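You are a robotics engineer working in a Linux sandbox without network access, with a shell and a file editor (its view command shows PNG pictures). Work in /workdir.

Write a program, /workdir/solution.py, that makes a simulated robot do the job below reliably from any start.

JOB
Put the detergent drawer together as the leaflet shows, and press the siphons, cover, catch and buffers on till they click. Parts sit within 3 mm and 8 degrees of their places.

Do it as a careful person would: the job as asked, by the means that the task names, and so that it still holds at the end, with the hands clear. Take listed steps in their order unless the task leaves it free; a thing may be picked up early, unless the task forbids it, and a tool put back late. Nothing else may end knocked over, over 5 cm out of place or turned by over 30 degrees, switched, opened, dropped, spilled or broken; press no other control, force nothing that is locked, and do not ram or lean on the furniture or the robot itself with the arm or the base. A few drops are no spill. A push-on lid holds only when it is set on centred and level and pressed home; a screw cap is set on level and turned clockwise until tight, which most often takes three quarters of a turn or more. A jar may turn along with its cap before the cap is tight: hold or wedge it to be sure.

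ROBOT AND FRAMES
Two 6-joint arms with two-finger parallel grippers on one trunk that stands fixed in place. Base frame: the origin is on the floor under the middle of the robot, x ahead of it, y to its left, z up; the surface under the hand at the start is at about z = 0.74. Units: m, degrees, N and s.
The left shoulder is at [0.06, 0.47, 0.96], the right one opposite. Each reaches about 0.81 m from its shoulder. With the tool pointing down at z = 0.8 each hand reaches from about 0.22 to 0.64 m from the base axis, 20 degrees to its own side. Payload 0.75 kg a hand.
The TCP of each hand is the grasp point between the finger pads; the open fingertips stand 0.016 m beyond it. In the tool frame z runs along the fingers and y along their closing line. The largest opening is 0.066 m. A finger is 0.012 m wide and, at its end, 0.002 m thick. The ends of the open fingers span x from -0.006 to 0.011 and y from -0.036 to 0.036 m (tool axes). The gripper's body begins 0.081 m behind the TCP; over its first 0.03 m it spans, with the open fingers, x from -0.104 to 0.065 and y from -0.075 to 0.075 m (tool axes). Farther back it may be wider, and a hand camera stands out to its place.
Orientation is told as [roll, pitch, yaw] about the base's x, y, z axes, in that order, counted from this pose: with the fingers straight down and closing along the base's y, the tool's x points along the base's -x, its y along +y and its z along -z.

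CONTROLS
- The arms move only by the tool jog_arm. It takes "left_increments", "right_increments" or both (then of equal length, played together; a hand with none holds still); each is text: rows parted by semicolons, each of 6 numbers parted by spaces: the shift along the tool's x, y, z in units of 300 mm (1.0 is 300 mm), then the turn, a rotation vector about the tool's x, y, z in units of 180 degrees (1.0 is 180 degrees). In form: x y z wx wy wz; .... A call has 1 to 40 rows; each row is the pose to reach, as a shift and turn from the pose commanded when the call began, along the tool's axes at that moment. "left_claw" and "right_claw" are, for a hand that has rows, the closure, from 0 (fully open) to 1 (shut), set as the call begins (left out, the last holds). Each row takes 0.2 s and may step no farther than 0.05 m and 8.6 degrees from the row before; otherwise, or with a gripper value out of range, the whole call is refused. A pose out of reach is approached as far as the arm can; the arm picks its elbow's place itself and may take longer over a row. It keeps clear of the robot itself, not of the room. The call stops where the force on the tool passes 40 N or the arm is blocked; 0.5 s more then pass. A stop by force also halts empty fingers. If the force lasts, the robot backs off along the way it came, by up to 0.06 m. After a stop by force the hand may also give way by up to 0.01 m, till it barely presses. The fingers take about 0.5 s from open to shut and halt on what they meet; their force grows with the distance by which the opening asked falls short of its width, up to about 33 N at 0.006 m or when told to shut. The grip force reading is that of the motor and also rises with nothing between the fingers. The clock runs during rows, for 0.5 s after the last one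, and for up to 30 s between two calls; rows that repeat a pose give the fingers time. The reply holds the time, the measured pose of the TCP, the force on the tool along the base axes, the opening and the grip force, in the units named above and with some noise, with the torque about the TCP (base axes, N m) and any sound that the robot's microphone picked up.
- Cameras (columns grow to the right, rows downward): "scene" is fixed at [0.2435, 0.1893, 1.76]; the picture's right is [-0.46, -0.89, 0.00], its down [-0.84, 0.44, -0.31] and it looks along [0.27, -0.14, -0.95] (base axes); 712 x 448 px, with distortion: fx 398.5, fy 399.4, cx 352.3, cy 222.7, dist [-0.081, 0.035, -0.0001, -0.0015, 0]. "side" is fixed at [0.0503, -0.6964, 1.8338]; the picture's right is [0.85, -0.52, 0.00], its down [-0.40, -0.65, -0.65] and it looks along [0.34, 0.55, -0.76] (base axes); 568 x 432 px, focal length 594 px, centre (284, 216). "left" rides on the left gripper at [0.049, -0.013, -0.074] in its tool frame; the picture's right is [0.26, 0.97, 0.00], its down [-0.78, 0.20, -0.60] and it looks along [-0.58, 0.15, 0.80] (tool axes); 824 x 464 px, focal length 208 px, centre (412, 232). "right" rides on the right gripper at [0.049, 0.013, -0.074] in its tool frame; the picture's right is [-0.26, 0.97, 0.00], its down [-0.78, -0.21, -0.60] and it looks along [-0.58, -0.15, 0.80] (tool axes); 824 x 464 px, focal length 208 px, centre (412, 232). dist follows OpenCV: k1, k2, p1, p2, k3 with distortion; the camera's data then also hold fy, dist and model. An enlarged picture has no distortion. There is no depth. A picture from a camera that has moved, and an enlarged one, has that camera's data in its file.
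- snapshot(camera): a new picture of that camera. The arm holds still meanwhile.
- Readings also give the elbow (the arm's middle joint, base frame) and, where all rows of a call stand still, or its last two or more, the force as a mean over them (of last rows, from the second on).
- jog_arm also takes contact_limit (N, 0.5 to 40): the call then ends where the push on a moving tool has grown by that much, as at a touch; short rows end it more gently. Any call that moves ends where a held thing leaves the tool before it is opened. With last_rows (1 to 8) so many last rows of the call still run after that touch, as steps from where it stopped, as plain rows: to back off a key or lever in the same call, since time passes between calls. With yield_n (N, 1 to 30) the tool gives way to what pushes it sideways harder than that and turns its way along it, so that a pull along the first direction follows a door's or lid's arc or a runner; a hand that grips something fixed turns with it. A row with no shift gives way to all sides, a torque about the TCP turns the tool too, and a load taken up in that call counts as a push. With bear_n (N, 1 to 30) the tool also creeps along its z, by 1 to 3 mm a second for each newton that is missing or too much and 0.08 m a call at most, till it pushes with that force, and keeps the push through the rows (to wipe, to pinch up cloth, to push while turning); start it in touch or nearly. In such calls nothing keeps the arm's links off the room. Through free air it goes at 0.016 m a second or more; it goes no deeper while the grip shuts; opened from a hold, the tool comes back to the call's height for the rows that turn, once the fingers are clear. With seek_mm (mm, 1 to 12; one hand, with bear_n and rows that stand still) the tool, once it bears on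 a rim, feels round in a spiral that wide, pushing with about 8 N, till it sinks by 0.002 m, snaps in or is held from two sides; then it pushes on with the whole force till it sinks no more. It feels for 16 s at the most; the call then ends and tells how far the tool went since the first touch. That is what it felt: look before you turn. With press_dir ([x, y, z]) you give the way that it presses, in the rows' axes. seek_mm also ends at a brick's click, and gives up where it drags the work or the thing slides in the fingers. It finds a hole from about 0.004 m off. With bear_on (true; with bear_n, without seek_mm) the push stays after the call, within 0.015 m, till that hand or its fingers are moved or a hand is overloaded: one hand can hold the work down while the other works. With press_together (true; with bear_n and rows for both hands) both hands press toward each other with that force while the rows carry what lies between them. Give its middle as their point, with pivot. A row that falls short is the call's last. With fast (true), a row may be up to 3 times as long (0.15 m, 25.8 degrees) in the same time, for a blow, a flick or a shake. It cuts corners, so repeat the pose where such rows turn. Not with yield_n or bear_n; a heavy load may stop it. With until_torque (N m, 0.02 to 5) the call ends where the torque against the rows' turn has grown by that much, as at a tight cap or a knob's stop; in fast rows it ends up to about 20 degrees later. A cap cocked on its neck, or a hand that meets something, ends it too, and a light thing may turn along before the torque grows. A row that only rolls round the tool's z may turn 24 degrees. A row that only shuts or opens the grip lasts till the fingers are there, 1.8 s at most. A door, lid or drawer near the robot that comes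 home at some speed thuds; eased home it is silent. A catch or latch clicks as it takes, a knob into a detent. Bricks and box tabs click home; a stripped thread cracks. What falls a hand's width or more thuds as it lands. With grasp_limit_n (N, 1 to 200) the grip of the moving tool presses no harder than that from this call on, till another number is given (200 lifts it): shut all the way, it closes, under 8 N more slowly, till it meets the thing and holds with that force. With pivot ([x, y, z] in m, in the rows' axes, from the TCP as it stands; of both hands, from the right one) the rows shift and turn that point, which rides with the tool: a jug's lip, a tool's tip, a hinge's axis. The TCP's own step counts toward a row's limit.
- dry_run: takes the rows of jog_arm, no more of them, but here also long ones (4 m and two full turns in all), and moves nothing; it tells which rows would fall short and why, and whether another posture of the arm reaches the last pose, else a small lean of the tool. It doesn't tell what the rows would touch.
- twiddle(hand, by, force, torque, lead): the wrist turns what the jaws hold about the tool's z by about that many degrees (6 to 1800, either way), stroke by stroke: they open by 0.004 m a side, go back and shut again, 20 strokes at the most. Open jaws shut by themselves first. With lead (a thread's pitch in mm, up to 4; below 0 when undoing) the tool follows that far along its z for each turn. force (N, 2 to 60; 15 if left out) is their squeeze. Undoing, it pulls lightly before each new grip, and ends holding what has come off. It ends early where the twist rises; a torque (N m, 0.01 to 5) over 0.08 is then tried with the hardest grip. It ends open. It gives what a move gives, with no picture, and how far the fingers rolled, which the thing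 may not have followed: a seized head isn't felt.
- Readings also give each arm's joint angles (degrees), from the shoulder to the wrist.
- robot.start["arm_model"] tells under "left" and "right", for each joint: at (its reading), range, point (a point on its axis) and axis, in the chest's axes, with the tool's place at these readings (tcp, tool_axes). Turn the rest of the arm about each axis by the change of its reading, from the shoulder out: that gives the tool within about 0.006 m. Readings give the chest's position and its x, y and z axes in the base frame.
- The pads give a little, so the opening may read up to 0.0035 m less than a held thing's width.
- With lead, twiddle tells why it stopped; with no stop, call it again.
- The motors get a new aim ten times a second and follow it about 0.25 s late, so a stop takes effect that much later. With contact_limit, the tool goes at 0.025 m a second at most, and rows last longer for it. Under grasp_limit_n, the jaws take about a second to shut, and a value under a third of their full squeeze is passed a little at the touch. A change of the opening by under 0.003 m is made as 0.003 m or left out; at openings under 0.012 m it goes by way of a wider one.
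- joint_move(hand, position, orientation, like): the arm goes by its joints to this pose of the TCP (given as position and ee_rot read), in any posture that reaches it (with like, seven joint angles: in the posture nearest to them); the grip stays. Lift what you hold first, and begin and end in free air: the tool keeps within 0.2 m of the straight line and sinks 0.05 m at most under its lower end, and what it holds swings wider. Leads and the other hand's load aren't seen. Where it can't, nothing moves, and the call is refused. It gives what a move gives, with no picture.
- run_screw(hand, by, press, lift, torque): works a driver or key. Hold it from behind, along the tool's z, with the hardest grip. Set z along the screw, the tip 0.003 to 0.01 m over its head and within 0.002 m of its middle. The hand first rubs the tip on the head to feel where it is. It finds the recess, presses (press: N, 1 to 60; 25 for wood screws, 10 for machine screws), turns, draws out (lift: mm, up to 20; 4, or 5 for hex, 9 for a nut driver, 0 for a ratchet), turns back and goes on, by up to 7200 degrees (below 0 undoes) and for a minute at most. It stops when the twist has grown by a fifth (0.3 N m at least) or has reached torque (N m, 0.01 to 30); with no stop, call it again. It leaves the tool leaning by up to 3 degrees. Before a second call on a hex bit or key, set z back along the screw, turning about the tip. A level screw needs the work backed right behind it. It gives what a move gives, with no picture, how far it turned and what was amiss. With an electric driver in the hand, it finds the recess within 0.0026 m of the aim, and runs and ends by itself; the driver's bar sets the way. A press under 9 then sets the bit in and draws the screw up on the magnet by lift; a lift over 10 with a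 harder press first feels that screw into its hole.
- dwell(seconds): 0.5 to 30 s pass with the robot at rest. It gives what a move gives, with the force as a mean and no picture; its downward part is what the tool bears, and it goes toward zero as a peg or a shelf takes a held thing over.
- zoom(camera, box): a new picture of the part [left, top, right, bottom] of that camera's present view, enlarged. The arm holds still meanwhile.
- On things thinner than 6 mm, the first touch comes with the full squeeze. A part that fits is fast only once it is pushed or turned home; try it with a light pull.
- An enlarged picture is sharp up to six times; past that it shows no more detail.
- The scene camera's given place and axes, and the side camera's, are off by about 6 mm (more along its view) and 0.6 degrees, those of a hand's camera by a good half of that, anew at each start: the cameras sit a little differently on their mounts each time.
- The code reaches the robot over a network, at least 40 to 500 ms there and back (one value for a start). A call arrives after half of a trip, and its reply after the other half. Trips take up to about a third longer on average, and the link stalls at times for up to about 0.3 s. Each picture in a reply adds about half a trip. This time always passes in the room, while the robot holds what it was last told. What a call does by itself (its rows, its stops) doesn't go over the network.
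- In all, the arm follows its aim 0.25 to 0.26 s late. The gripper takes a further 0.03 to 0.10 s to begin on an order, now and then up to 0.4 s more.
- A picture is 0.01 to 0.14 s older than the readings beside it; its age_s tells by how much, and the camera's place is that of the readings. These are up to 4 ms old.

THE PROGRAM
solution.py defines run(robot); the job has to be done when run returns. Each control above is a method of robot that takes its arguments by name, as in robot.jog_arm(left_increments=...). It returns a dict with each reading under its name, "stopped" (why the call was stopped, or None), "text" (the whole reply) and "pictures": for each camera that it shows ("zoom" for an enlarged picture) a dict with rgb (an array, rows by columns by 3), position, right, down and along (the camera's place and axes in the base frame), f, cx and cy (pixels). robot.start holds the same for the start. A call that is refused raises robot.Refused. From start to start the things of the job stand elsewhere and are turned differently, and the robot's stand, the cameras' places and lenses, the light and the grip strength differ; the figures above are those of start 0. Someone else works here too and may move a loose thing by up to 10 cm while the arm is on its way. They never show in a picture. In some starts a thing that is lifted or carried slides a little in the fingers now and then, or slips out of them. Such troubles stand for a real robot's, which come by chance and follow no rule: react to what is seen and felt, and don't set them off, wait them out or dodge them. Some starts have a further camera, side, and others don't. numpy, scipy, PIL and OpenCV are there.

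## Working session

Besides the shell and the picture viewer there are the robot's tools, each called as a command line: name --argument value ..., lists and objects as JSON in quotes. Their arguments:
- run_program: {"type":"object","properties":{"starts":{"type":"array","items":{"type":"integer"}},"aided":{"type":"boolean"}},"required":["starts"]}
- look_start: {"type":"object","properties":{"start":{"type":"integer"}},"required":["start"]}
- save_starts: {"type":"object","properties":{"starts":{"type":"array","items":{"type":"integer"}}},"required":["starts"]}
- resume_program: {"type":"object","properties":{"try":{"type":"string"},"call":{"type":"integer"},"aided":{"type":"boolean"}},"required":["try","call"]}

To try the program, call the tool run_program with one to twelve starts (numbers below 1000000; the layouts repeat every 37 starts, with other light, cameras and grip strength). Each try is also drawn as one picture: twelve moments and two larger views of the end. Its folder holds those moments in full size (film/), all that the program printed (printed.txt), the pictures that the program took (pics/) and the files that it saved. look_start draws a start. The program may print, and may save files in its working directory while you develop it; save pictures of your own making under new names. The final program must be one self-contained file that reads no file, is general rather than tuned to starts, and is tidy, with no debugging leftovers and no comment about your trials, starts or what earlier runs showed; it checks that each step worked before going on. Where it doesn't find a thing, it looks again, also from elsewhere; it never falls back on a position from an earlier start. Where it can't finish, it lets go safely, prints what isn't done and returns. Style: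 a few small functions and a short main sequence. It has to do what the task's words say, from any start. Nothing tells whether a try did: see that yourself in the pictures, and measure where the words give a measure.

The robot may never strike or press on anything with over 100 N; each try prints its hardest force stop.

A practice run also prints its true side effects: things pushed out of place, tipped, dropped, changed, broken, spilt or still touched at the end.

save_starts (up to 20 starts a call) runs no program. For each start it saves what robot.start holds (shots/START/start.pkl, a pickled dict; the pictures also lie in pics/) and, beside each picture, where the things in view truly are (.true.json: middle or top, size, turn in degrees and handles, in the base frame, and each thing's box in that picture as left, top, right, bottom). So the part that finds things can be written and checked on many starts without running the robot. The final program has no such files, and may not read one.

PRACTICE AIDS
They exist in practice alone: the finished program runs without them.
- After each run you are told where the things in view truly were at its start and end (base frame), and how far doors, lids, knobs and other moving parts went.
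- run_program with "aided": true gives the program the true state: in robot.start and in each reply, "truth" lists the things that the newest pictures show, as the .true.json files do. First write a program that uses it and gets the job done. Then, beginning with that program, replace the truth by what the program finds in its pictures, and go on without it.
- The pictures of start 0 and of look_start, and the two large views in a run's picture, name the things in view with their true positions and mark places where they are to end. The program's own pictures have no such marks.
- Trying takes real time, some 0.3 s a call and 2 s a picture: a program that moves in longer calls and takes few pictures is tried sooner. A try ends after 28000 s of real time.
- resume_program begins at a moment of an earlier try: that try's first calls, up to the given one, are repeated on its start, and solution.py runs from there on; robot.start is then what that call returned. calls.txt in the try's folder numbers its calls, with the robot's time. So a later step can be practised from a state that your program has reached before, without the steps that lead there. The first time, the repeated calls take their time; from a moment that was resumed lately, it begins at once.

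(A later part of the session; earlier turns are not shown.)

```bash
cd /workdir; ls; wc -l src/*; ls runs 2>/dev/null | tail; ls dev
```

```text
__pycache__
bak
dev
pics
runs
shots
solution.py
src
start0
v
   72 src/00_head.py
   55 src/10_shapes.py
  190 src/20_vision.py
  136 src/30_things.py
  215 src/40_survey.py
  212 src/50_arm.py
  159 src/60_plan.py
   84 src/70_calibrate.py
   98 src/75_looking.py
  150 src/77_finding.py
  287 src/80_skills.py
  127 src/85_handover.py
   57 src/90_main.py
 1842 total
032_start38
032_start39
032_start40
032_start42
032_start43
032_start44
032_start56
033_start40
034_start40
035_start40
all.py
base0.py
build.sh
chk.py
dimfit.py
dims0.py
e1.py
e2.py
e3.py
e4.py
ev.sh
h1.py
h2.py
h3.py
hooks.py
i1.py
i2.py
i3.py
i4.py
i5.py
i6.py
i7.py
i8.py
id1.py
id2.py
id3.py
id4.py
id5.py
kin0.py
lg.sh
m1.py
m2.py
m3.py
mont.py
odd.py
p1.py
plot.py
s1.py
s2.py
s3.py
s4.py
sum.sh
sv.py
t1.py
t10.py
t11.py
t12.py
t2.py
t3.py
t4.py
t5.py
t6.py
t7.py
t8.py
t9.py
tri.py
vt.py
```

```bash
cd /workdir; cat src/00_head* src/10_shapes* src/20_vision*
```

```text
"""Assemble the detergent drawer with two arms.

Known shapes are fitted to the edges in the pictures. The scene camera finds the parts; the hand
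cameras calibrate the arms on the drawer, and measure each part in the fingers and over its seat.
Lengths are metres unless a name or a comment says mm; poses are 4 x 4 matrices.
"""
import collections
import functools
import itertools

import cv2
import numpy as np
from scipy.ndimage import gaussian_filter, gaussian_filter1d, label, maximum_filter, maximum_filter1d, minimum_filter, sum_labels
from scipy.optimize import least_squares
from scipy.spatial import ConvexHull, cKDTree
from scipy.spatial.transform import Rotation

MM = 0.001
DEG = np.pi / 180
X, Y, Z = np.eye(3)
RANDOM = np.random.default_rng(0)


class Trouble(Exception):
    """A step that did not work."""


# ---------------------------------------------------------------- poses

def rot(vector):
    return Rotation.from_rotvec(vector).as_matrix()


def rotvec(matrix):
    return Rotation.from_matrix(matrix).as_rotvec()


def pose(position=(0, 0, 0), rotation=np.eye(3)):
    T = np.eye(4)
    T[:3, :3], T[:3, 3] = rotation, position
    return T


def inv(T):
    return pose(-T[:3, :3].T @ T[:3, 3], T[:3, :3].T)


def apply(T, points):
    return np.asarray(points) @ T[:3, :3].T + T[:3, 3]


def unit(v):
    return v / np.maximum(np.linalg.norm(v, axis=-1, keepdims=True), 1e-12)


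def nudged(T, step):
    """T shifted by step[:3] and turned about its own origin by step[3:], in the outer axes."""
    return pose(T[:3, 3] + step[:3], rot(step[3:]) @ T[:3, :3])


def shifted(T, shift):
    return pose(T[:3, 3] + shift, T[:3, :3])


def gap(A, B):
    """The step that nudges B onto A."""
    return np.r_[A[:3, 3] - B[:3, 3], rotvec(A[:3, :3] @ B[:3, :3].T)]


def yaw_of(T):
    return np.arctan2(T[1, 0], T[0, 0])


# ---------------------------------------------------------------- shapes

class Solid:
    """A convex solid, from its corner points in mm."""

    def __init__(self, corners, colour, sharp=True):
        self.corners = np.asarray(corners, float) * MM
        self.colour, self.sharp = np.array(colour, float), sharp
        hull = ConvexHull(self.corners)
        self.planes = hull.equations[np.unique(hull.equations.round(6), axis=0, return_index=True)[1]]
        face, corner = np.nonzero(hull.neighbors > np.arange(len(hull.neighbors))[:, None])
        sides = np.stack([hull.equations[face, :3], hull.equations[hull.neighbors[face, corner], :3]], 1)
        ends = np.stack([hull.simplices[face, (corner + 1) % 3], hull.simplices[face, (corner + 2) % 3]], 1)
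        bent = (sides[:, 0] * sides[:, 1]).sum(1) < 1 - 1e-6
        self.ends, self.sides = ends[bent], sides[bent]
        self.centre = (self.corners.min(0) + self.corners.max(0)) / 2
        self.radius = np.linalg.norm(self.corners - self.centre, axis=1).max()

    def outline(self, eye):
        """Corner numbers of the silhouette edges and the sharp edges seen from the eye."""
        facing = np.einsum('nk,nsk->ns', eye - self.corners[self.ends[:, 0]], self.sides) > 0
        crease = self.sharp & ((self.sides[:, 0] * self.sides[:, 1]).sum(1) < 0.6)
        return self.ends[(facing[:, 0] != facing[:, 1]) | (facing.all(1) & crease)]

    def hit(self, eye, rays):
        """Numbers of the rays that meet the solid, how far along, and the normals there."""
        to_centre = self.centre - eye
        near = np.nonzero(to_centre @ to_centre - (rays @ to_centre) ** 2 < self.radius ** 2)[0]
        slope = rays[near] @ self.planes[:, :3].T + 1e-12
        reach = -(self.planes[:, :3] @ eye + self.planes[:, 3]) / slope
        enter = np.where(slope < 0, reach, -np.inf)
        first = enter.max(1)
        met = (first > 0) & (first < np.where(slope > 0, reach, np.inf).min(1))
        return near[met], first[met], self.planes[enter[met].argmax(1), :3]

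    def distance(self, points):
        """A lower bound of the points' distances from the solid; negative inside it."""
        return (points @ self.planes[:, :3].T + self.planes[:, 3]).max(1)


def box(xs, ys, zs, colour, fillet=0):
    corners = np.array(list(itertools.product(xs, ys, zs)), float)
    if not fillet:
        return Solid(corners, colour)
    outward = np.sign(corners - corners.mean(0))
    octant = unit(np.array([v for v in itertools.product(range(4), repeat=3) if sum(v) == 3], float))
    return Solid((corners[:, None] + fillet * outward[:, None] * (octant - 1)).reshape(-1, 3), colour, False)


def lathe(x, y, profile, colour, sharp=True):
    """An upright round solid, from (radius, height) pairs."""
    turns = np.arange(32) * np.pi / 16
    return Solid([(x + r * np.cos(a), y + r * np.sin(a), z) for r, z in profile for a in turns], colour, sharp)


# ---------------------------------------------------------------- fitting shapes to pictures

class View:
    """A picture without distortion, and the pose of its camera (x right, y down, z along)."""

    def __init__(self, picture, eye=None):
        self.f, self.centre = picture['f'], np.array([picture['cx'], picture['cy']]) - 0.5
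        left, _, right = np.linalg.svd(np.c_[picture['right'], picture['down'], picture['along']])
        self.pose = pose(picture['position'], left @ right) if eye is None else eye
        self.rgb = np.ascontiguousarray(picture['rgb'], np.float32)
        self.size = np.array(self.rgb.shape[1::-1])
        self.smooth = cv2.GaussianBlur(self.rgb, (0, 0), 0.7)

    def project(self, points):
        local = apply(inv(self.pose), points)
        return self.centre + self.f * local[..., :2] / np.maximum(local[..., 2:], 1e-3)

    def rays(self, pixels):
        flat = (np.asarray(pixels, float) - self.centre) / self.f
        return unit(flat @ self.pose[:3, :2].T + self.pose[:3, 2])

    def on_level(self, pixels, height):
        rays = self.rays(pixels)
        return self.pose[:3, 3] + rays * (height - self.pose[2, 3]) / rays[..., 2:]

    def inside(self, pixels, border=0):
        return ((pixels >= border) & (pixels <= self.size - 1 - border)).all(-1)

    def colours(self, pixels):
        grid = pixels.astype(np.float32)
        return cv2.remap(self.smooth, grid[..., 0], grid[..., 1], cv2.INTER_CUBIC, borderMode=cv2.BORDER_REPLICATE)


def cast(things, eye, rays):
    """Depth, plain colour and normal of what the rays meet first among the (solids, pose) pairs."""
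    depth = np.full(len(rays), 9.0)
    colour, normal = np.tile(np.array(GREY, float), (len(rays), 1)), np.tile(Z, (len(rays), 1))
    for solids, T in things:
        local_eye, local_rays = apply(inv(T), eye), rays @ T[:3, :3]
        for solid in solids:
            which, reach, normals = solid.hit(local_eye, local_rays)
            nearer = reach < depth[which]
            which = which[nearer]
            depth[which], colour[which], normal[which] = reach[nearer], solid.colour, normals[nearer] @ T[:3, :3].T
    return depth, colour, normal


def edge_points(view, solids, T, spacing):
    """Points along the edges that face the camera, their directions, and each one's share of a pixel spacing."""
    eye = apply(inv(T), view.pose[:3, 3])
    ends = np.concatenate([solid.corners[solid.outline(eye)] for solid in solids])
    lengths = np.linalg.norm(ends[:, 1] - ends[:, 0], axis=1)
    counts = np.ceil(lengths / (0.25 * MM)).astype(int)
    edge = np.repeat(np.arange(len(ends)), counts)
    along = (np.arange(len(edge)) - np.repeat(np.cumsum(counts) - counts, counts) + 0.5) / counts[edge]
    steps = ((ends[:, 1] - ends[:, 0]) / counts[:, None])[edge]
    points = ends[edge, 0] + steps * (along * counts[edge])[:, None]
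    pixels = view.project(apply(T, points))
    runs = view.project(apply(T, points + steps)) - pixels
    seen = view.inside(pixels, 3) & (apply(inv(view.pose) @ T, points)[:, 2] > 0.01)
    walked = np.cumsum(np.linalg.norm(runs, axis=1) * seen) // spacing
    pick = np.nonzero(np.diff(walked, prepend=0))[0]
    return points[pick], pixels[pick], unit(runs[pick])


class Edges:
    """The visible edges of a shape in a view, with how well the picture matches across each of them."""

    def __init__(self, view, solids, T, others, veil, reach, spacing):
        self.view, self.reach = view, reach
        local, pixels, runs = edge_points(view, solids, T, spacing)
        across = runs[:, ::-1] * [1, -1]
        eye = view.pose[:3, 3]
        rays = view.rays(np.concatenate([pixels + 0.8 * across, pixels - 0.8 * across]))
        depth, colour, normal = (np.stack(np.split(a, 2)) for a in cast([(solids, T)] + others, eye, rays))
        distance = np.linalg.norm(apply(T, local) - eye, axis=1)
        shade = colour * (0.8 + 0.2 * normal[..., 2:])
        contrast = shade[0] - shade[1]
        step = np.abs(depth[0] - depth[1]) > 0.002 + 12 * distance / view.f
        differ = step | (np.abs(colour[0] - colour[1]).sum(1) > 0) | ((normal[0] * normal[1]).sum(1) < 0.8)
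        keep = differ & (depth.max(0) > distance - 0.0005 - 2 * distance / view.f)
        keep &= cast(veil, eye, view.rays(pixels))[0] > distance
        self.local, self.pixels, self.across, self.runs = local[keep], pixels[keep], across[keep], runs[keep]
        self.contrast = contrast[keep]
        self.count = keep.sum()
        if self.count:
            self.measure()

    def measure(self):
        offsets = np.arange(-2 * self.reach - 1, 2 * self.reach + 2) / 2
        line = self.pixels[:, None] + offsets[:, None] * self.across[:, None]
        profile = sum(self.view.colours(line + k * self.runs[:, None]) for k in (-1.5, 0, 1.5)) / 3
        slope = profile[:, 2:] - profile[:, :-2]
        slope /= np.sqrt(profile[:, 1:-1].mean(2, keepdims=True) / 128 + 0.1)
        size = np.linalg.norm(self.contrast, axis=1)
        hue = self.contrast - self.contrast.mean(1, keepdims=True)
        hue *= np.linalg.norm(hue, axis=1, keepdims=True) > 45
        signed = np.maximum(np.einsum('nsk,cnk->cns', slope, unit(np.array([self.contrast, hue]))).max(0), 0)
        unsigned = np.abs(slope.sum(2)) / 3 ** 0.5
        self.plain = size > 120
        self.strength = np.where((size > 40)[:, None], np.maximum(signed, 0.25 * unsigned * ~self.plain[:, None]),
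                                 0.6 * unsigned)
        peak = (self.strength >= maximum_filter1d(self.strength, 5, axis=1)) & self.view.inside(line[:, 1:-1], 1)
        peak[:, [0, -1]] = False
        half = np.clip(0.12 * size, 7, 20)[:, None]
        self.merit = peak * self.strength ** 2 / (self.strength ** 2 + half ** 2)
        before, after = np.roll(self.strength, 1, 1), np.roll(self.strength, -1, 1)
        self.places = offsets[1:-1] + 0.25 * (before - after) / np.minimum(before - 2 * self.strength + after, -1e-6)

    def moves(self, T):
        """How far each edge point moves across its edge, in pixels, per nudge of the shape."""
        arms = self.local @ T[:3, :3].T
        local = apply(inv(self.view.pose), arms + T[:3, 3])
        lean = -(self.across * local[:, :2]).sum(1) / local[:, 2]
        pull = self.view.f / local[:, 2:] * np.c_[self.across, lean] @ self.view.pose[:3, :3].T
        return np.c_[pull, np.cross(arms, pull)]

    def offsets(self, T):
        return ((self.view.project(apply(T, self.local)) - self.pixels) * self.across).sum(1)

    def matches(self, T, width):
        """For each edge point, the way to its likeliest edge in the picture and the trust in that edge."""
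        ways = self.places - self.offsets(T)[:, None]
        trust = self.merit * np.exp(-0.5 * np.minimum((ways / width) ** 2, 50))
        best = np.arange(self.count), trust.argmax(1)
        return ways[best], trust[best]


def search(edges, T, spread, rng):
    """The best nudge within the spread (6 x n), by sampling ever more narrowly."""
    moves = np.concatenate([e.moves(T) for e in edges]) @ spread
    merit = np.concatenate([e.merit for e in edges])
    rows = np.arange(len(merit))
    middle = merit.shape[1] // 2
    draws = rng.normal(size=(1500, spread.shape[1]))
    draws[0] = 0
    blur = np.median(np.linalg.norm(moves, axis=1)) / 2.5
    metric = moves.T @ moves / len(moves)
    while True:
        blur = max(blur, 0.8)
        table = np.minimum(gaussian_filter1d(merit, 2 * blur, axis=1, mode='constant') * 5 * blur, 1)
        table[:, [0, -1]] = table.mean()
        slots = np.clip(np.rint(2 * draws @ moves.T).astype(int) + middle, 0, 2 * middle)
        score = table[rows, slots].mean(1) - 0.004 * (draws ** 2).sum(1)
        best = draws[np.argsort(-score)[:30]]
        if blur == 0.8:
            return spread @ best[0]
        jitter = np.linalg.cholesky(np.linalg.inv(metric * len(metric) / blur ** 2 + 6 * np.eye(len(metric))))
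        draws = np.r_[best, np.repeat(best, 20, 0) + rng.normal(size=(600, len(metric))) @ jitter.T]
        blur *= 0.75


class Fit:
    """The pose at which a shape matches the views, starting from a guess with a spread (6 x n).

    others are (solids, pose) pairs that hide the shape or lie behind it; veil are those that only hide it.
    score is the share of the clear edges that were found; information is that of the pictures alone.
    """

    def __init__(self, views, solids, guess, spread, others=(), veil=(), spacing=5, wide=True):
        self.pose, self.score, self.count, self.information = guess, 0, 0, np.zeros((6, 6))
        self.views, self.solids, self.others, self.veil = views, solids, list(others), list(veil)
        rng = np.random.default_rng(0)
        for narrowing in (1, 0.35)[:2 * wide]:
            edges = self.edges(2 * spacing, 4)
            if edges:
                sizes = np.concatenate([np.linalg.norm(e.moves(self.pose) @ spread, axis=1) for e in edges])
                edges = self.edges(2 * spacing, int(np.clip(3 * narrowing * np.quantile(sizes, 0.8), 5, 70)))
                self.pose = nudged(self.pose, search(edges, self.pose, spread * narrowing, rng))
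        for widths in ((2.5, 2, 1.5, 1.5), (1.5, 1, 1, 1)):
            self.last = self.edges(spacing, 6)
            for width in widths if self.last else ():
                self.refine(guess, spread, width)

    def edges(self, spacing, reach):
        found = [Edges(v, self.solids, self.pose, self.others, self.veil, reach, spacing) for v in self.views]
        return [e for e in found if e.count > 3]

    def refine(self, guess, spread, width):
        moves = np.concatenate([e.moves(self.pose) for e in self.last])
        ways, trust = map(np.concatenate, zip(*[e.matches(self.pose, width) for e in self.last]))
        weight = np.where(np.concatenate([e.plain for e in self.last]), 1, 0.4)
        self.score, self.count = trust @ weight / weight.sum(), trust @ weight
        weight = weight * trust / (1 + self.count / 40) / 0.5 ** 2
        self.information = moves.T @ (moves * weight[:, None])
        pull = moves.T @ (weight * ways) + self.information @ gap(self.pose, guess)
        amounts = np.linalg.solve(spread.T @ self.information @ spread + np.eye(spread.shape[1]), spread.T @ pull)
        self.pose = nudged(guess, spread @ amounts)
```

```bash
cd /workdir; cat src/30_things* src/40_survey*
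```

```text
# ---------------------------------------------------------------- the things of the job (mm)

GREY, WHITE, DARK, BLACK = (140, 143, 146), (228, 228, 224), (48, 50, 53), (28, 28, 28)
PINK, BLUE, GREEN, YELLOW = (225, 100, 155), (65, 145, 220), (80, 185, 105), (220, 190, 50)
ORANGE, STEEL, TEAL, WOOD = (245, 140, 50), (125, 129, 134), (25, 70, 72), (150, 112, 72)
TABLE = 0.74
SIDES = (-1, 1)


class Thing:
    """Something on the table. Its origin lies in its underside, which rests base mm above the table.

    Its main colour shows in patches up to patchy mm apart. Its carrier is the thing or the arm that bears it.
    """

    def __init__(self, name, solids, grips=(), turns=1, base=0, patchy=4):
        self.name, self.solids, self.grips, self.turns = name, solids, grips, turns
        self.base, self.patchy = base * MM, patchy * MM
        self.corners = np.concatenate([solid.corners for solid in solids])
        self.radius = np.linalg.norm(self.corners[:, :2], axis=1).max()
        self.height = self.corners[:, 2].max()
        self.pose = self.carrier = None


class Part(Thing):
    """A thing with a seat (x, y, z, yaw) in the drawer, whose guides it meets at the height entry.

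    turns is the number of its turns about z that look alike, 0 if it is round.
    A grip is (x, y, z) of the pinch, the yaw of the closing line, and the width there.
    """

    def __init__(self, name, solids, turns, seat, entry, grips, clicks=False, early=0, **looks):
        super().__init__(name, solids, grips, turns, **looks)
        self.seat = pose(np.array(seat[:3]) * MM, rot(seat[3] * DEG * Z))
        self.entry, self.clicks, self.early = (entry - seat[2]) * MM, clicks, early * MM
        self.top = np.array([*np.array(grips[0][:2]) * MM, self.height])
        self.done = False


def rib(middle, span, bottom, top, across=False):
    """A guide rib with a roof-like top, thin along x (or along y, if across)."""
    section = [(middle + side * half, z) for side in SIDES for half, z in ((1.75, bottom), (1.75, top - 1.5), (0.55, top))]
    return Solid([(v, u, z) if across else (u, v, z) for u, z in section for v in span], WHITE)


def post(x, y, radius, bottom, top, chamfer, colour=WHITE):
    return lathe(x, y, [(radius, bottom), (radius, top - chamfer[1]), (radius - chamfer[0], top)], colour)


def drawer_shape():
    """x points to the drawer's rear, y to its far side."""
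    solids = [box((-115, 115), (-70, 70), (0, 4), WHITE), box((-138, -114), (-60, 60), (0, 4.3), WHITE),
              box((114, 141), (-64, 64), (31.4, 35.8), WHITE),
              post(-62, 0, 4.3, 4, 38, (1.1, 2), PINK), post(84, 0, 4.3, 4, 38, (1.1, 2), BLUE),
              post(48, 0, 3.5, 4, 60, (0.9, 1.5))]
    for s in SIDES:
        solids += [box((-115, 115), (s * 70, s * 67.4), (0, 50), WHITE), box((s * 115, s * 112.4), (-70, 70), (0, 50), WHITE),
                   post(-128, s * 45, 4, 4.3, 43.5, (2.2, 3.5)), rib(73 + s * 31.4, (61, 67.4), 4, 48)]
        solids += [rib(-s * 20 + t * 4.1, (s * 61, s * 67.4), 4, 48) for t in SIDES]
        solids += [rib(t * 20 + u * 4.1, (s * 106, s * 112.4), 4, 48, True) for t in SIDES for u in SIDES]
    solids += [post(128, y, 3.5, 35.8, 46, (0.9, 1.6)) for y in (-50, 0, 50)]
    return solids + [box((x - 1.8, x + 1.8), (s * 35, s * 53), (4, 4.1), (100, 105, 112))
                     for x, s in ((-66, 1), (-53.7, -1), (-46.3, -1))]


def holder_shape(half, slots, clips):
    """A board with slots along x, each between pairs of clips."""
    return [box((-half[0], half[0]), (-half[1], half[1]), (0, 5), WOOD)] + [
        box(clip, (slot + s * 2.45, slot + s * 7), (1, 16), WOOD) for slot in slots for clip in clips for s in SIDES]


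def divider(name, y, yaw):
    solids = [box((-111.5, 111.5), (-2, 2), (0, 46), WHITE)] + [rib(20 + s * 4.15, (-7, 0), 0, 43.5) for s in SIDES]
    grips = [(x, 0, 38, 90, 4) for x in (0, -20, -40, 45, -60, 62)]
    return Part(name, solids, 1, (0, y, 4, yaw), 48, grips, base=5)


def gate(name, colour, x, y):
    solids = [box((-22, 22), (-2, 2), (0, 46), colour), box((-10, 10), (-2, 2), (45, 62), colour)]
    return Part(name, solids, 2, (x, y, 4, 90), 48, [(0, 0, 57, 90, 4), (0, 0, 58.5, 0, 20)], base=5)


def siphon(name, colour, x):
    return Part(name, [post(0, 0, 8, 0, 40, (1.2, 2), colour)], 0, (x, 0, 4, 0), 38, [(0, 0, 35, 0, 16)], clicks=True, early=12)


def buffer(name, y):
    return Part(name, [post(0, 0, 9, 0, 16, (1.5, 3), BLACK)], 0, (128, y, 36, 0), 46, [(0, 0, 11.5, 0, 18)], clicks=True)


def parts_in_order():
    """The parts in the order of the leaflet."""
    cover = [box((-38, 38), (-22, 22), (0, 2.5), BLUE), box((-26, -10), (-8, 8), (1, 18), BLUE)]
    sieve = [box((-29, 29), (-21.5, 21.5), (0, 43), STEEL), box((-4, 4), (-18, 18), (2, 61), STEEL),
             box((-25.8, 25.8), (-18.3, 18.3), (2, 43.05), DARK)]
    front = [box((-11, 11), (-84, 84), (0, 60), WHITE), box((-21, -11), (-40, 40), (39, 47), TEAL),
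             box((-11.2, -10), (-66, 66), (12, 30), TEAL)]
    catch = [box((-10, 10), (-14, 14), (0, 11), ORANGE), box((-10, 10), (-14, 14), (10, 17), ORANGE, fillet=1.5)]
    return [divider('far divider', 20, 180), divider('near divider', -20, 0),
            gate('green gate', GREEN, 20, -44.5), gate('yellow baffle', YELLOW, -20, 44.5),
            siphon('pink siphon', PINK, -62), siphon('blue siphon', BLUE, 84),
            Part('cover', cover, 1, (66, 0, 50, 0), 60, [(-18, 0, 14, yaw, 16) for yaw in (0, 90)], clicks=True),
            Part('sieve', sieve, 2, (73, 44.5, 4, 0), 50, [(0, 0, 56, 0, 8)], patchy=16),
            buffer('far buffer', 50), buffer('near buffer', -50),
            Part('catch', catch, 2, (128, 0, 36, 0), 46, [(0, 0, 12, 90, 28)], clicks=True),
            Part('front', front, 1, (-128, 0, 4, 0), 44, [(0, y, 58, 0, 22) for y in (0, -20, 20, -40, 40)])]


class World:
    """All things, each with the pose at which it was last seen."""

    def __init__(self):
        self.drawer = Thing('drawer', drawer_shape(), [(x, -68.7, 44, 90, 2.6) for x in (-5, -25, -45, 45, -65)], base=3, patchy=14)
        self.mat = Thing('mat', [box((-164.7, 164.7), (-94.7, 94.7), (0, 3), DARK)], turns=2)
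        self.holders = [Thing('divider holder', holder_shape((90, 45), (-24, 24), ((-84, -66), (66, 84))), turns=2, patchy=36),
                        Thing('gate holder', holder_shape((28, 45), (-24, 24), ((-15, 15),)), turns=2, patchy=24)]
        self.leaflet = Thing('leaflet', [Solid([(x, y, z) for x, z in ((0, 0), (135, 290), (170, 0)) for y in (-210, 210)], WHITE)])
        self.parts = parts_in_order()
        self.things = [self.leaflet, self.drawer, self.mat] + self.holders + self.parts

    def others(self, left_out=None):
        """Solids and poses of the things whose places are known."""
        return [(t.solids, t.pose) for t in self.things if t.pose is not None and t is not left_out]

    def supposing(self, thing, T):
        """Solids and poses of the other things, if this one were at T with the parts that it bears."""
        return [(t.solids, T @ inv(thing.pose) @ t.pose if t.carrier is thing else t.pose)
                for t in self.things if t.pose is not None and t is not thing]

    def put(self, thing, T):
        """Note a thing's new pose; the parts that it bears go with it."""
        for part in self.parts:
            if part.carrier is thing:
                part.pose = T @ inv(thing.pose) @ part.pose
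        thing.pose = T

# ---------------------------------------------------------------- finding things with the scene camera

AREA = (0.26, 0.98), (-0.62, 0.62)
STRIPS = (-0.52, 0.54), (-0.6, -0.1), (-0.25, 0.25), (0.1, 0.6)
KINDS = {GREY: 0, WHITE: 1, STEEL: 2, DARK: 2, BLACK: 2, TEAL: 2, WOOD: 3, ORANGE: 3, YELLOW: 4, GREEN: 5, PINK: 6, BLUE: 7}
SHADES = {GREY: (0.68, 0.85, 1.05), WHITE: (0.8, 1.1), STEEL: (0.5,), WOOD: (0.5, 0.7, 0.9), YELLOW: (0.55, 0.75, 1)}


def grid(xs, ys, step, height=TABLE):
    return np.stack(np.meshgrid(np.arange(*xs, step), np.arange(*ys, step), [height], indexing='ij'), -1)[:, :, 0]


def spread_of(shift, turn):
    """A spread along the axes, from mm and degrees."""
    return np.diag(np.r_[np.multiply(shift, MM), np.multiply(turn, DEG)])


def tones(colours):
    """The colours in a space where hue counts for more than shade."""
    logs = np.log(np.asarray(colours) + 8.0)
    return logs - 0.65 * logs.mean(-1, keepdims=True)


def kinds_of(rgb):
    """The kinds of the nearest known colours, on a table that looks GREY."""
    samples, kinds = zip(*[(np.multiply(colour, shade) + gloss, kind) for colour, kind in KINDS.items()
                           for shade in SHADES.get(colour, (0.6, 0.85))
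                           for gloss in ((0, 45) if np.ptp(colour) > 100 and shade > 0.75 else (0,))])
    return np.array(kinds, np.uint8)[cKDTree(tones(samples)).query(tones(rgb))[1]]


def middle(polygon):
    moments = cv2.moments(polygon)
    return np.array([moments['m10'], moments['m01']], np.float32) / max(moments['m00'], 1e-9)


class TopView:
    """A view of the table laid out flat (x down, y to the right), sorted into kinds of colour."""
    STEP = 1.5 * MM

    def __init__(self, view):
        self.eye, points = view.pose[:3, 3], grid(*AREA, self.STEP)
        pixels = view.project(points)
        rgb, seen = np.maximum(view.colours(pixels), 1), view.inside(pixels)
        x, y = points[..., 0], points[..., 1]
        terms = np.stack([x ** i * y ** j for i in range(3) for j in range(4 - i)], -1)
        bare = seen & (x > 0.3) & (x < 0.8) & (abs(y) < 0.55)
        light = np.median(rgb[bare], axis=0)
        for tolerance in (0.2, 0.12, 0.08, 0.06):
            use = bare & (abs(np.log(rgb / light)).max(-1) < tolerance)
            light = np.exp(terms @ np.linalg.lstsq(terms[use][::7], np.log(rgb[use][::7]), rcond=None)[0])
        self.first, self.kinds = points[0, 0], kinds_of(rgb / light * GREY) * seen

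    def place(self, cells):
        return self.first + np.insert(np.asarray(cells, float)[..., ::-1], 2, 0, axis=-1) * self.STEP

    def outline(self, corners):
        """The polygon of cells that these corner points hide from the camera."""
        rays = corners - self.eye
        shadow = self.eye + rays * (TABLE - self.eye[2]) / rays[:, 2:]
        return cv2.convexHull(((shadow - self.first)[:, 1::-1] / self.STEP).astype(np.float32))

    def erase(self, thing, wholly=False):
        """Rub out what a thing that has been found accounts for."""
        for solid in thing.solids:
            polygon, covered = np.rint(self.outline(apply(thing.pose, solid.corners))).astype(np.int32), np.zeros_like(self.kinds)
            cv2.polylines(cv2.fillConvexPoly(covered, polygon, 1), [polygon], True, 1, 5)
            self.kinds[(covered > 0) & (wholly | (self.kinds == KINDS.get(tuple(solid.colour))))] = 0

    def blobs(self, thing):
        """Outlines of the patches that have the thing's main colour, with gaps of up to thing.patchy closed."""
        size = int(thing.patchy / self.STEP) | 1
        mask = (self.kinds == KINDS[tuple(thing.solids[0].colour)]).astype(np.uint8)
        mask = cv2.morphologyEx(mask, cv2.MORPH_CLOSE, cv2.getStructuringElement(cv2.MORPH_ELLIPSE, (size, size)))
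        return cv2.findContours(mask, cv2.RETR_EXTERNAL, cv2.CHAIN_APPROX_NONE)[0]

    def candidates(self, thing):
        """The few poses at which the outline of the upright thing covers a patch of its colour best."""
        rest = pose(thing.base * Z)
        corners = apply(rest, thing.corners[ConvexHull(thing.corners).vertices])
        found = []
        for blob in self.blobs(thing):
            patch = cv2.convexHull(blob).astype(np.float32)
            area, centre = cv2.contourArea(patch), self.place(middle(patch))
            tries = []
            for yaw in np.arange(0, 180, 3) * DEG if area > 8 else ():
                polygon = self.outline(corners @ rot(-yaw * Z) + centre)
                shift, own = middle(patch) - middle(polygon), cv2.contourArea(polygon)
                common = cv2.intersectConvexConvex(patch, polygon + shift)[0]
                tries.append((common / (area + own - common), pose(self.place(middle(patch) + shift), rot(yaw * Z)) @ rest))
            found += sorted(tries, key=lambda pair: -pair[0])[:1]
        return [T for overlap, T in sorted(found, key=lambda pair: -pair[0])[:3] if overlap > 0.15]

    def leaflet_pose(self, leaflet):
        """The pose of the leaflet, from the near edge of the largest white patch."""
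        edge = self.place(max(self.blobs(leaflet), key=cv2.contourArea)[:, 0])
        votes = []
        for yaw in np.arange(-30, 30, 0.5) * DEG:
            depth = edge @ rot(yaw * Z)[:, 0]
            front = depth < np.median(depth)
            counts, bounds = np.histogram(depth[front], np.arange(0, 1.2, 0.004))
            votes.append((counts.max(), yaw, bounds[counts.argmax()] + 0.002))
        _, yaw, foot = max(votes)
        local = edge @ rot(yaw * Z)
        along = local[abs(local[:, 0] - foot) < 0.004, 1]
        return pose(rot(yaw * Z) @ [foot, np.median(along), TABLE], rot(yaw * Z))


def enlarged(robot, camera, eye_pose, points, most):
    """A view of these points by the named camera, which is at eye_pose, enlarged at most so many times."""
    lens = robot.start['pictures'][camera]
    local = apply(inv(eye_pose), points)
    flat = local[:, :2] / np.maximum(local[:, 2:], 0.01)
    squares = np.minimum((flat ** 2).sum(1, keepdims=True), 1.5)
    k1, k2 = lens.get('dist', (0, 0))[:2]
    pixels = [lens['cx'], lens['cy']] + lens['f'] * flat * (1 + k1 * squares + k2 * squares ** 2)
    size = np.array(lens['rgb'].shape[1::-1])
    low, high = np.clip(pixels.min(0), 0, size), np.clip(pixels.max(0), 0, size)
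    span = size * np.clip(((high - low) / size).max(), 1 / most, 1)
    corner = np.clip((low + high - span) / 2, 0, size - span)
    return View(robot.zoom(camera=camera, box=[int(v) for v in (*corner, *(corner + span))])['pictures']['zoom'], eye_pose)


def around(thing, T, margin):
    """The corners of a box round the thing."""
    bounds = np.c_[thing.corners.min(0) - [margin, margin, 0], thing.corners.max(0) + [margin, margin, 0]]
    return apply(T, list(itertools.product(*bounds)))


class Scene:
    """The fixed camera, which finds things on the table."""

    def __init__(self, robot, world):
        self.robot, self.world = robot, world
        self.eye = View(robot.start['pictures']['scene']).pose

    def view(self, points):
        return enlarged(self.robot, 'scene', self.eye, points, 6)

    def guesses(self, thing, T):
        """The poses to try for a thing that seems to be at T, and the holder that it stands in, if any."""
        carrier = None
        for holder in self.world.holders if thing in self.world.parts and thing.base else ():
            for y in (-0.024, 0.024) if holder.pose is not None else ():
                slot = holder.pose @ pose((0, y, thing.base))
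                if np.linalg.norm(slot[:3, 3] - T[:3, 3]) < 0.022:
                    T, carrier = slot, holder
        if thing in self.world.parts and carrier is None:
            T = shifted(T, -thing.base * Z)
        sides = np.ptp(thing.corners, axis=0)[:2]
        quarters = range(0, 4 // thing.turns, 1 if sides.max() < 1.5 * sides.min() else 2) if thing.turns else (0,)
        return [nudged(T, np.r_[0, 0, 0, k * np.pi / 2 * Z]) for k in quarters], carrier

    def measure(self, thing, guesses, height=0.7, tilt=0):
        """The best fit of the thing near these poses, in an enlarged picture."""
        view = self.view(around(thing, guesses[0], 0.025))
        spread = spread_of((6, 6, height), (tilt, tilt, min(8, 0.005 / thing.radius / DEG) * (thing.turns > 0)))
        fits = [Fit([view], thing.solids, guess, spread, self.world.supposing(thing, guess), spacing=4) for guess in guesses]
        return max(fits, key=lambda fit: fit.score * fit.count)

    def search(self, thing, top):
        """Look for the upright thing among the patches of the top view."""
        for T in top.candidates(thing):
            guesses, carrier = self.guesses(thing, T)
            fit = self.measure(thing, guesses)
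            if fit.score > 0.4:
                thing.pose, thing.carrier = fit.pose, carrier
                return top.erase(thing)

    def top_view(self, ys=STRIPS[0]):
        """The table between these y, without the leaflet."""
        top, leaflet = TopView(self.view([(x, y, TABLE) for x in (0.28, 0.82) for y in ys])), self.world.leaflet
        if leaflet.pose is not None:
            top.erase(leaflet, wholly=True)
        return top

    def find_drawer(self, height=2, tilt=1):
        """Measure the drawer where it was last, or else wherever a patch looks like it."""
        drawer = self.world.drawer
        patches = (T for ys in STRIPS for T in self.top_view(ys).candidates(drawer))
        for T in itertools.chain([drawer.pose] * (drawer.pose is not None), patches):
            guesses = [shifted(G, shift * G[:3, 0]) for G in self.guesses(drawer, T)[0] for shift in (0, -0.024, 0.024)]
            fit = self.measure(drawer, guesses, height, tilt)
            if fit.score > 0.58:
                return self.world.put(drawer, fit.pose)
        raise Trouble('the drawer is not to be seen')

    def level(self):
        """Correct the camera's pose, so that the drawer lies level at its known height; then find the leaflet."""
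        drawer, leaflet = self.world.drawer, self.world.leaflet
        self.find_drawer(height=12, tilt=0.6)
        level = pose([*drawer.pose[:2, 3], TABLE + drawer.base], rot(yaw_of(drawer.pose) * Z))
        self.eye, drawer.pose, leaflet.pose = level @ inv(drawer.pose) @ self.eye, level, None
        top = self.top_view()
        top.erase(drawer)
        leaflet.pose = top.leaflet_pose(leaflet)

    def survey(self):
        """Find all that lies outside the drawer anew, looking closer for what does not show at first."""
        world = self.world
        by_size = sorted(world.parts, key=lambda part: -np.ptp(part.corners, axis=0).prod())
        missing = [world.mat] * (world.mat.pose is None) + world.holders + [p for p in by_size if p.carrier is not world.drawer]
        for thing in missing:
            thing.pose = thing.carrier = None
        for ys in STRIPS:
            top = self.top_view(ys)
            for thing in world.things:
                if thing.pose is not None:
                    top.erase(thing)
            for thing in missing:
                self.search(thing, top)
            missing = [thing for thing in missing if thing.pose is None]
            if not missing:
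                break
```

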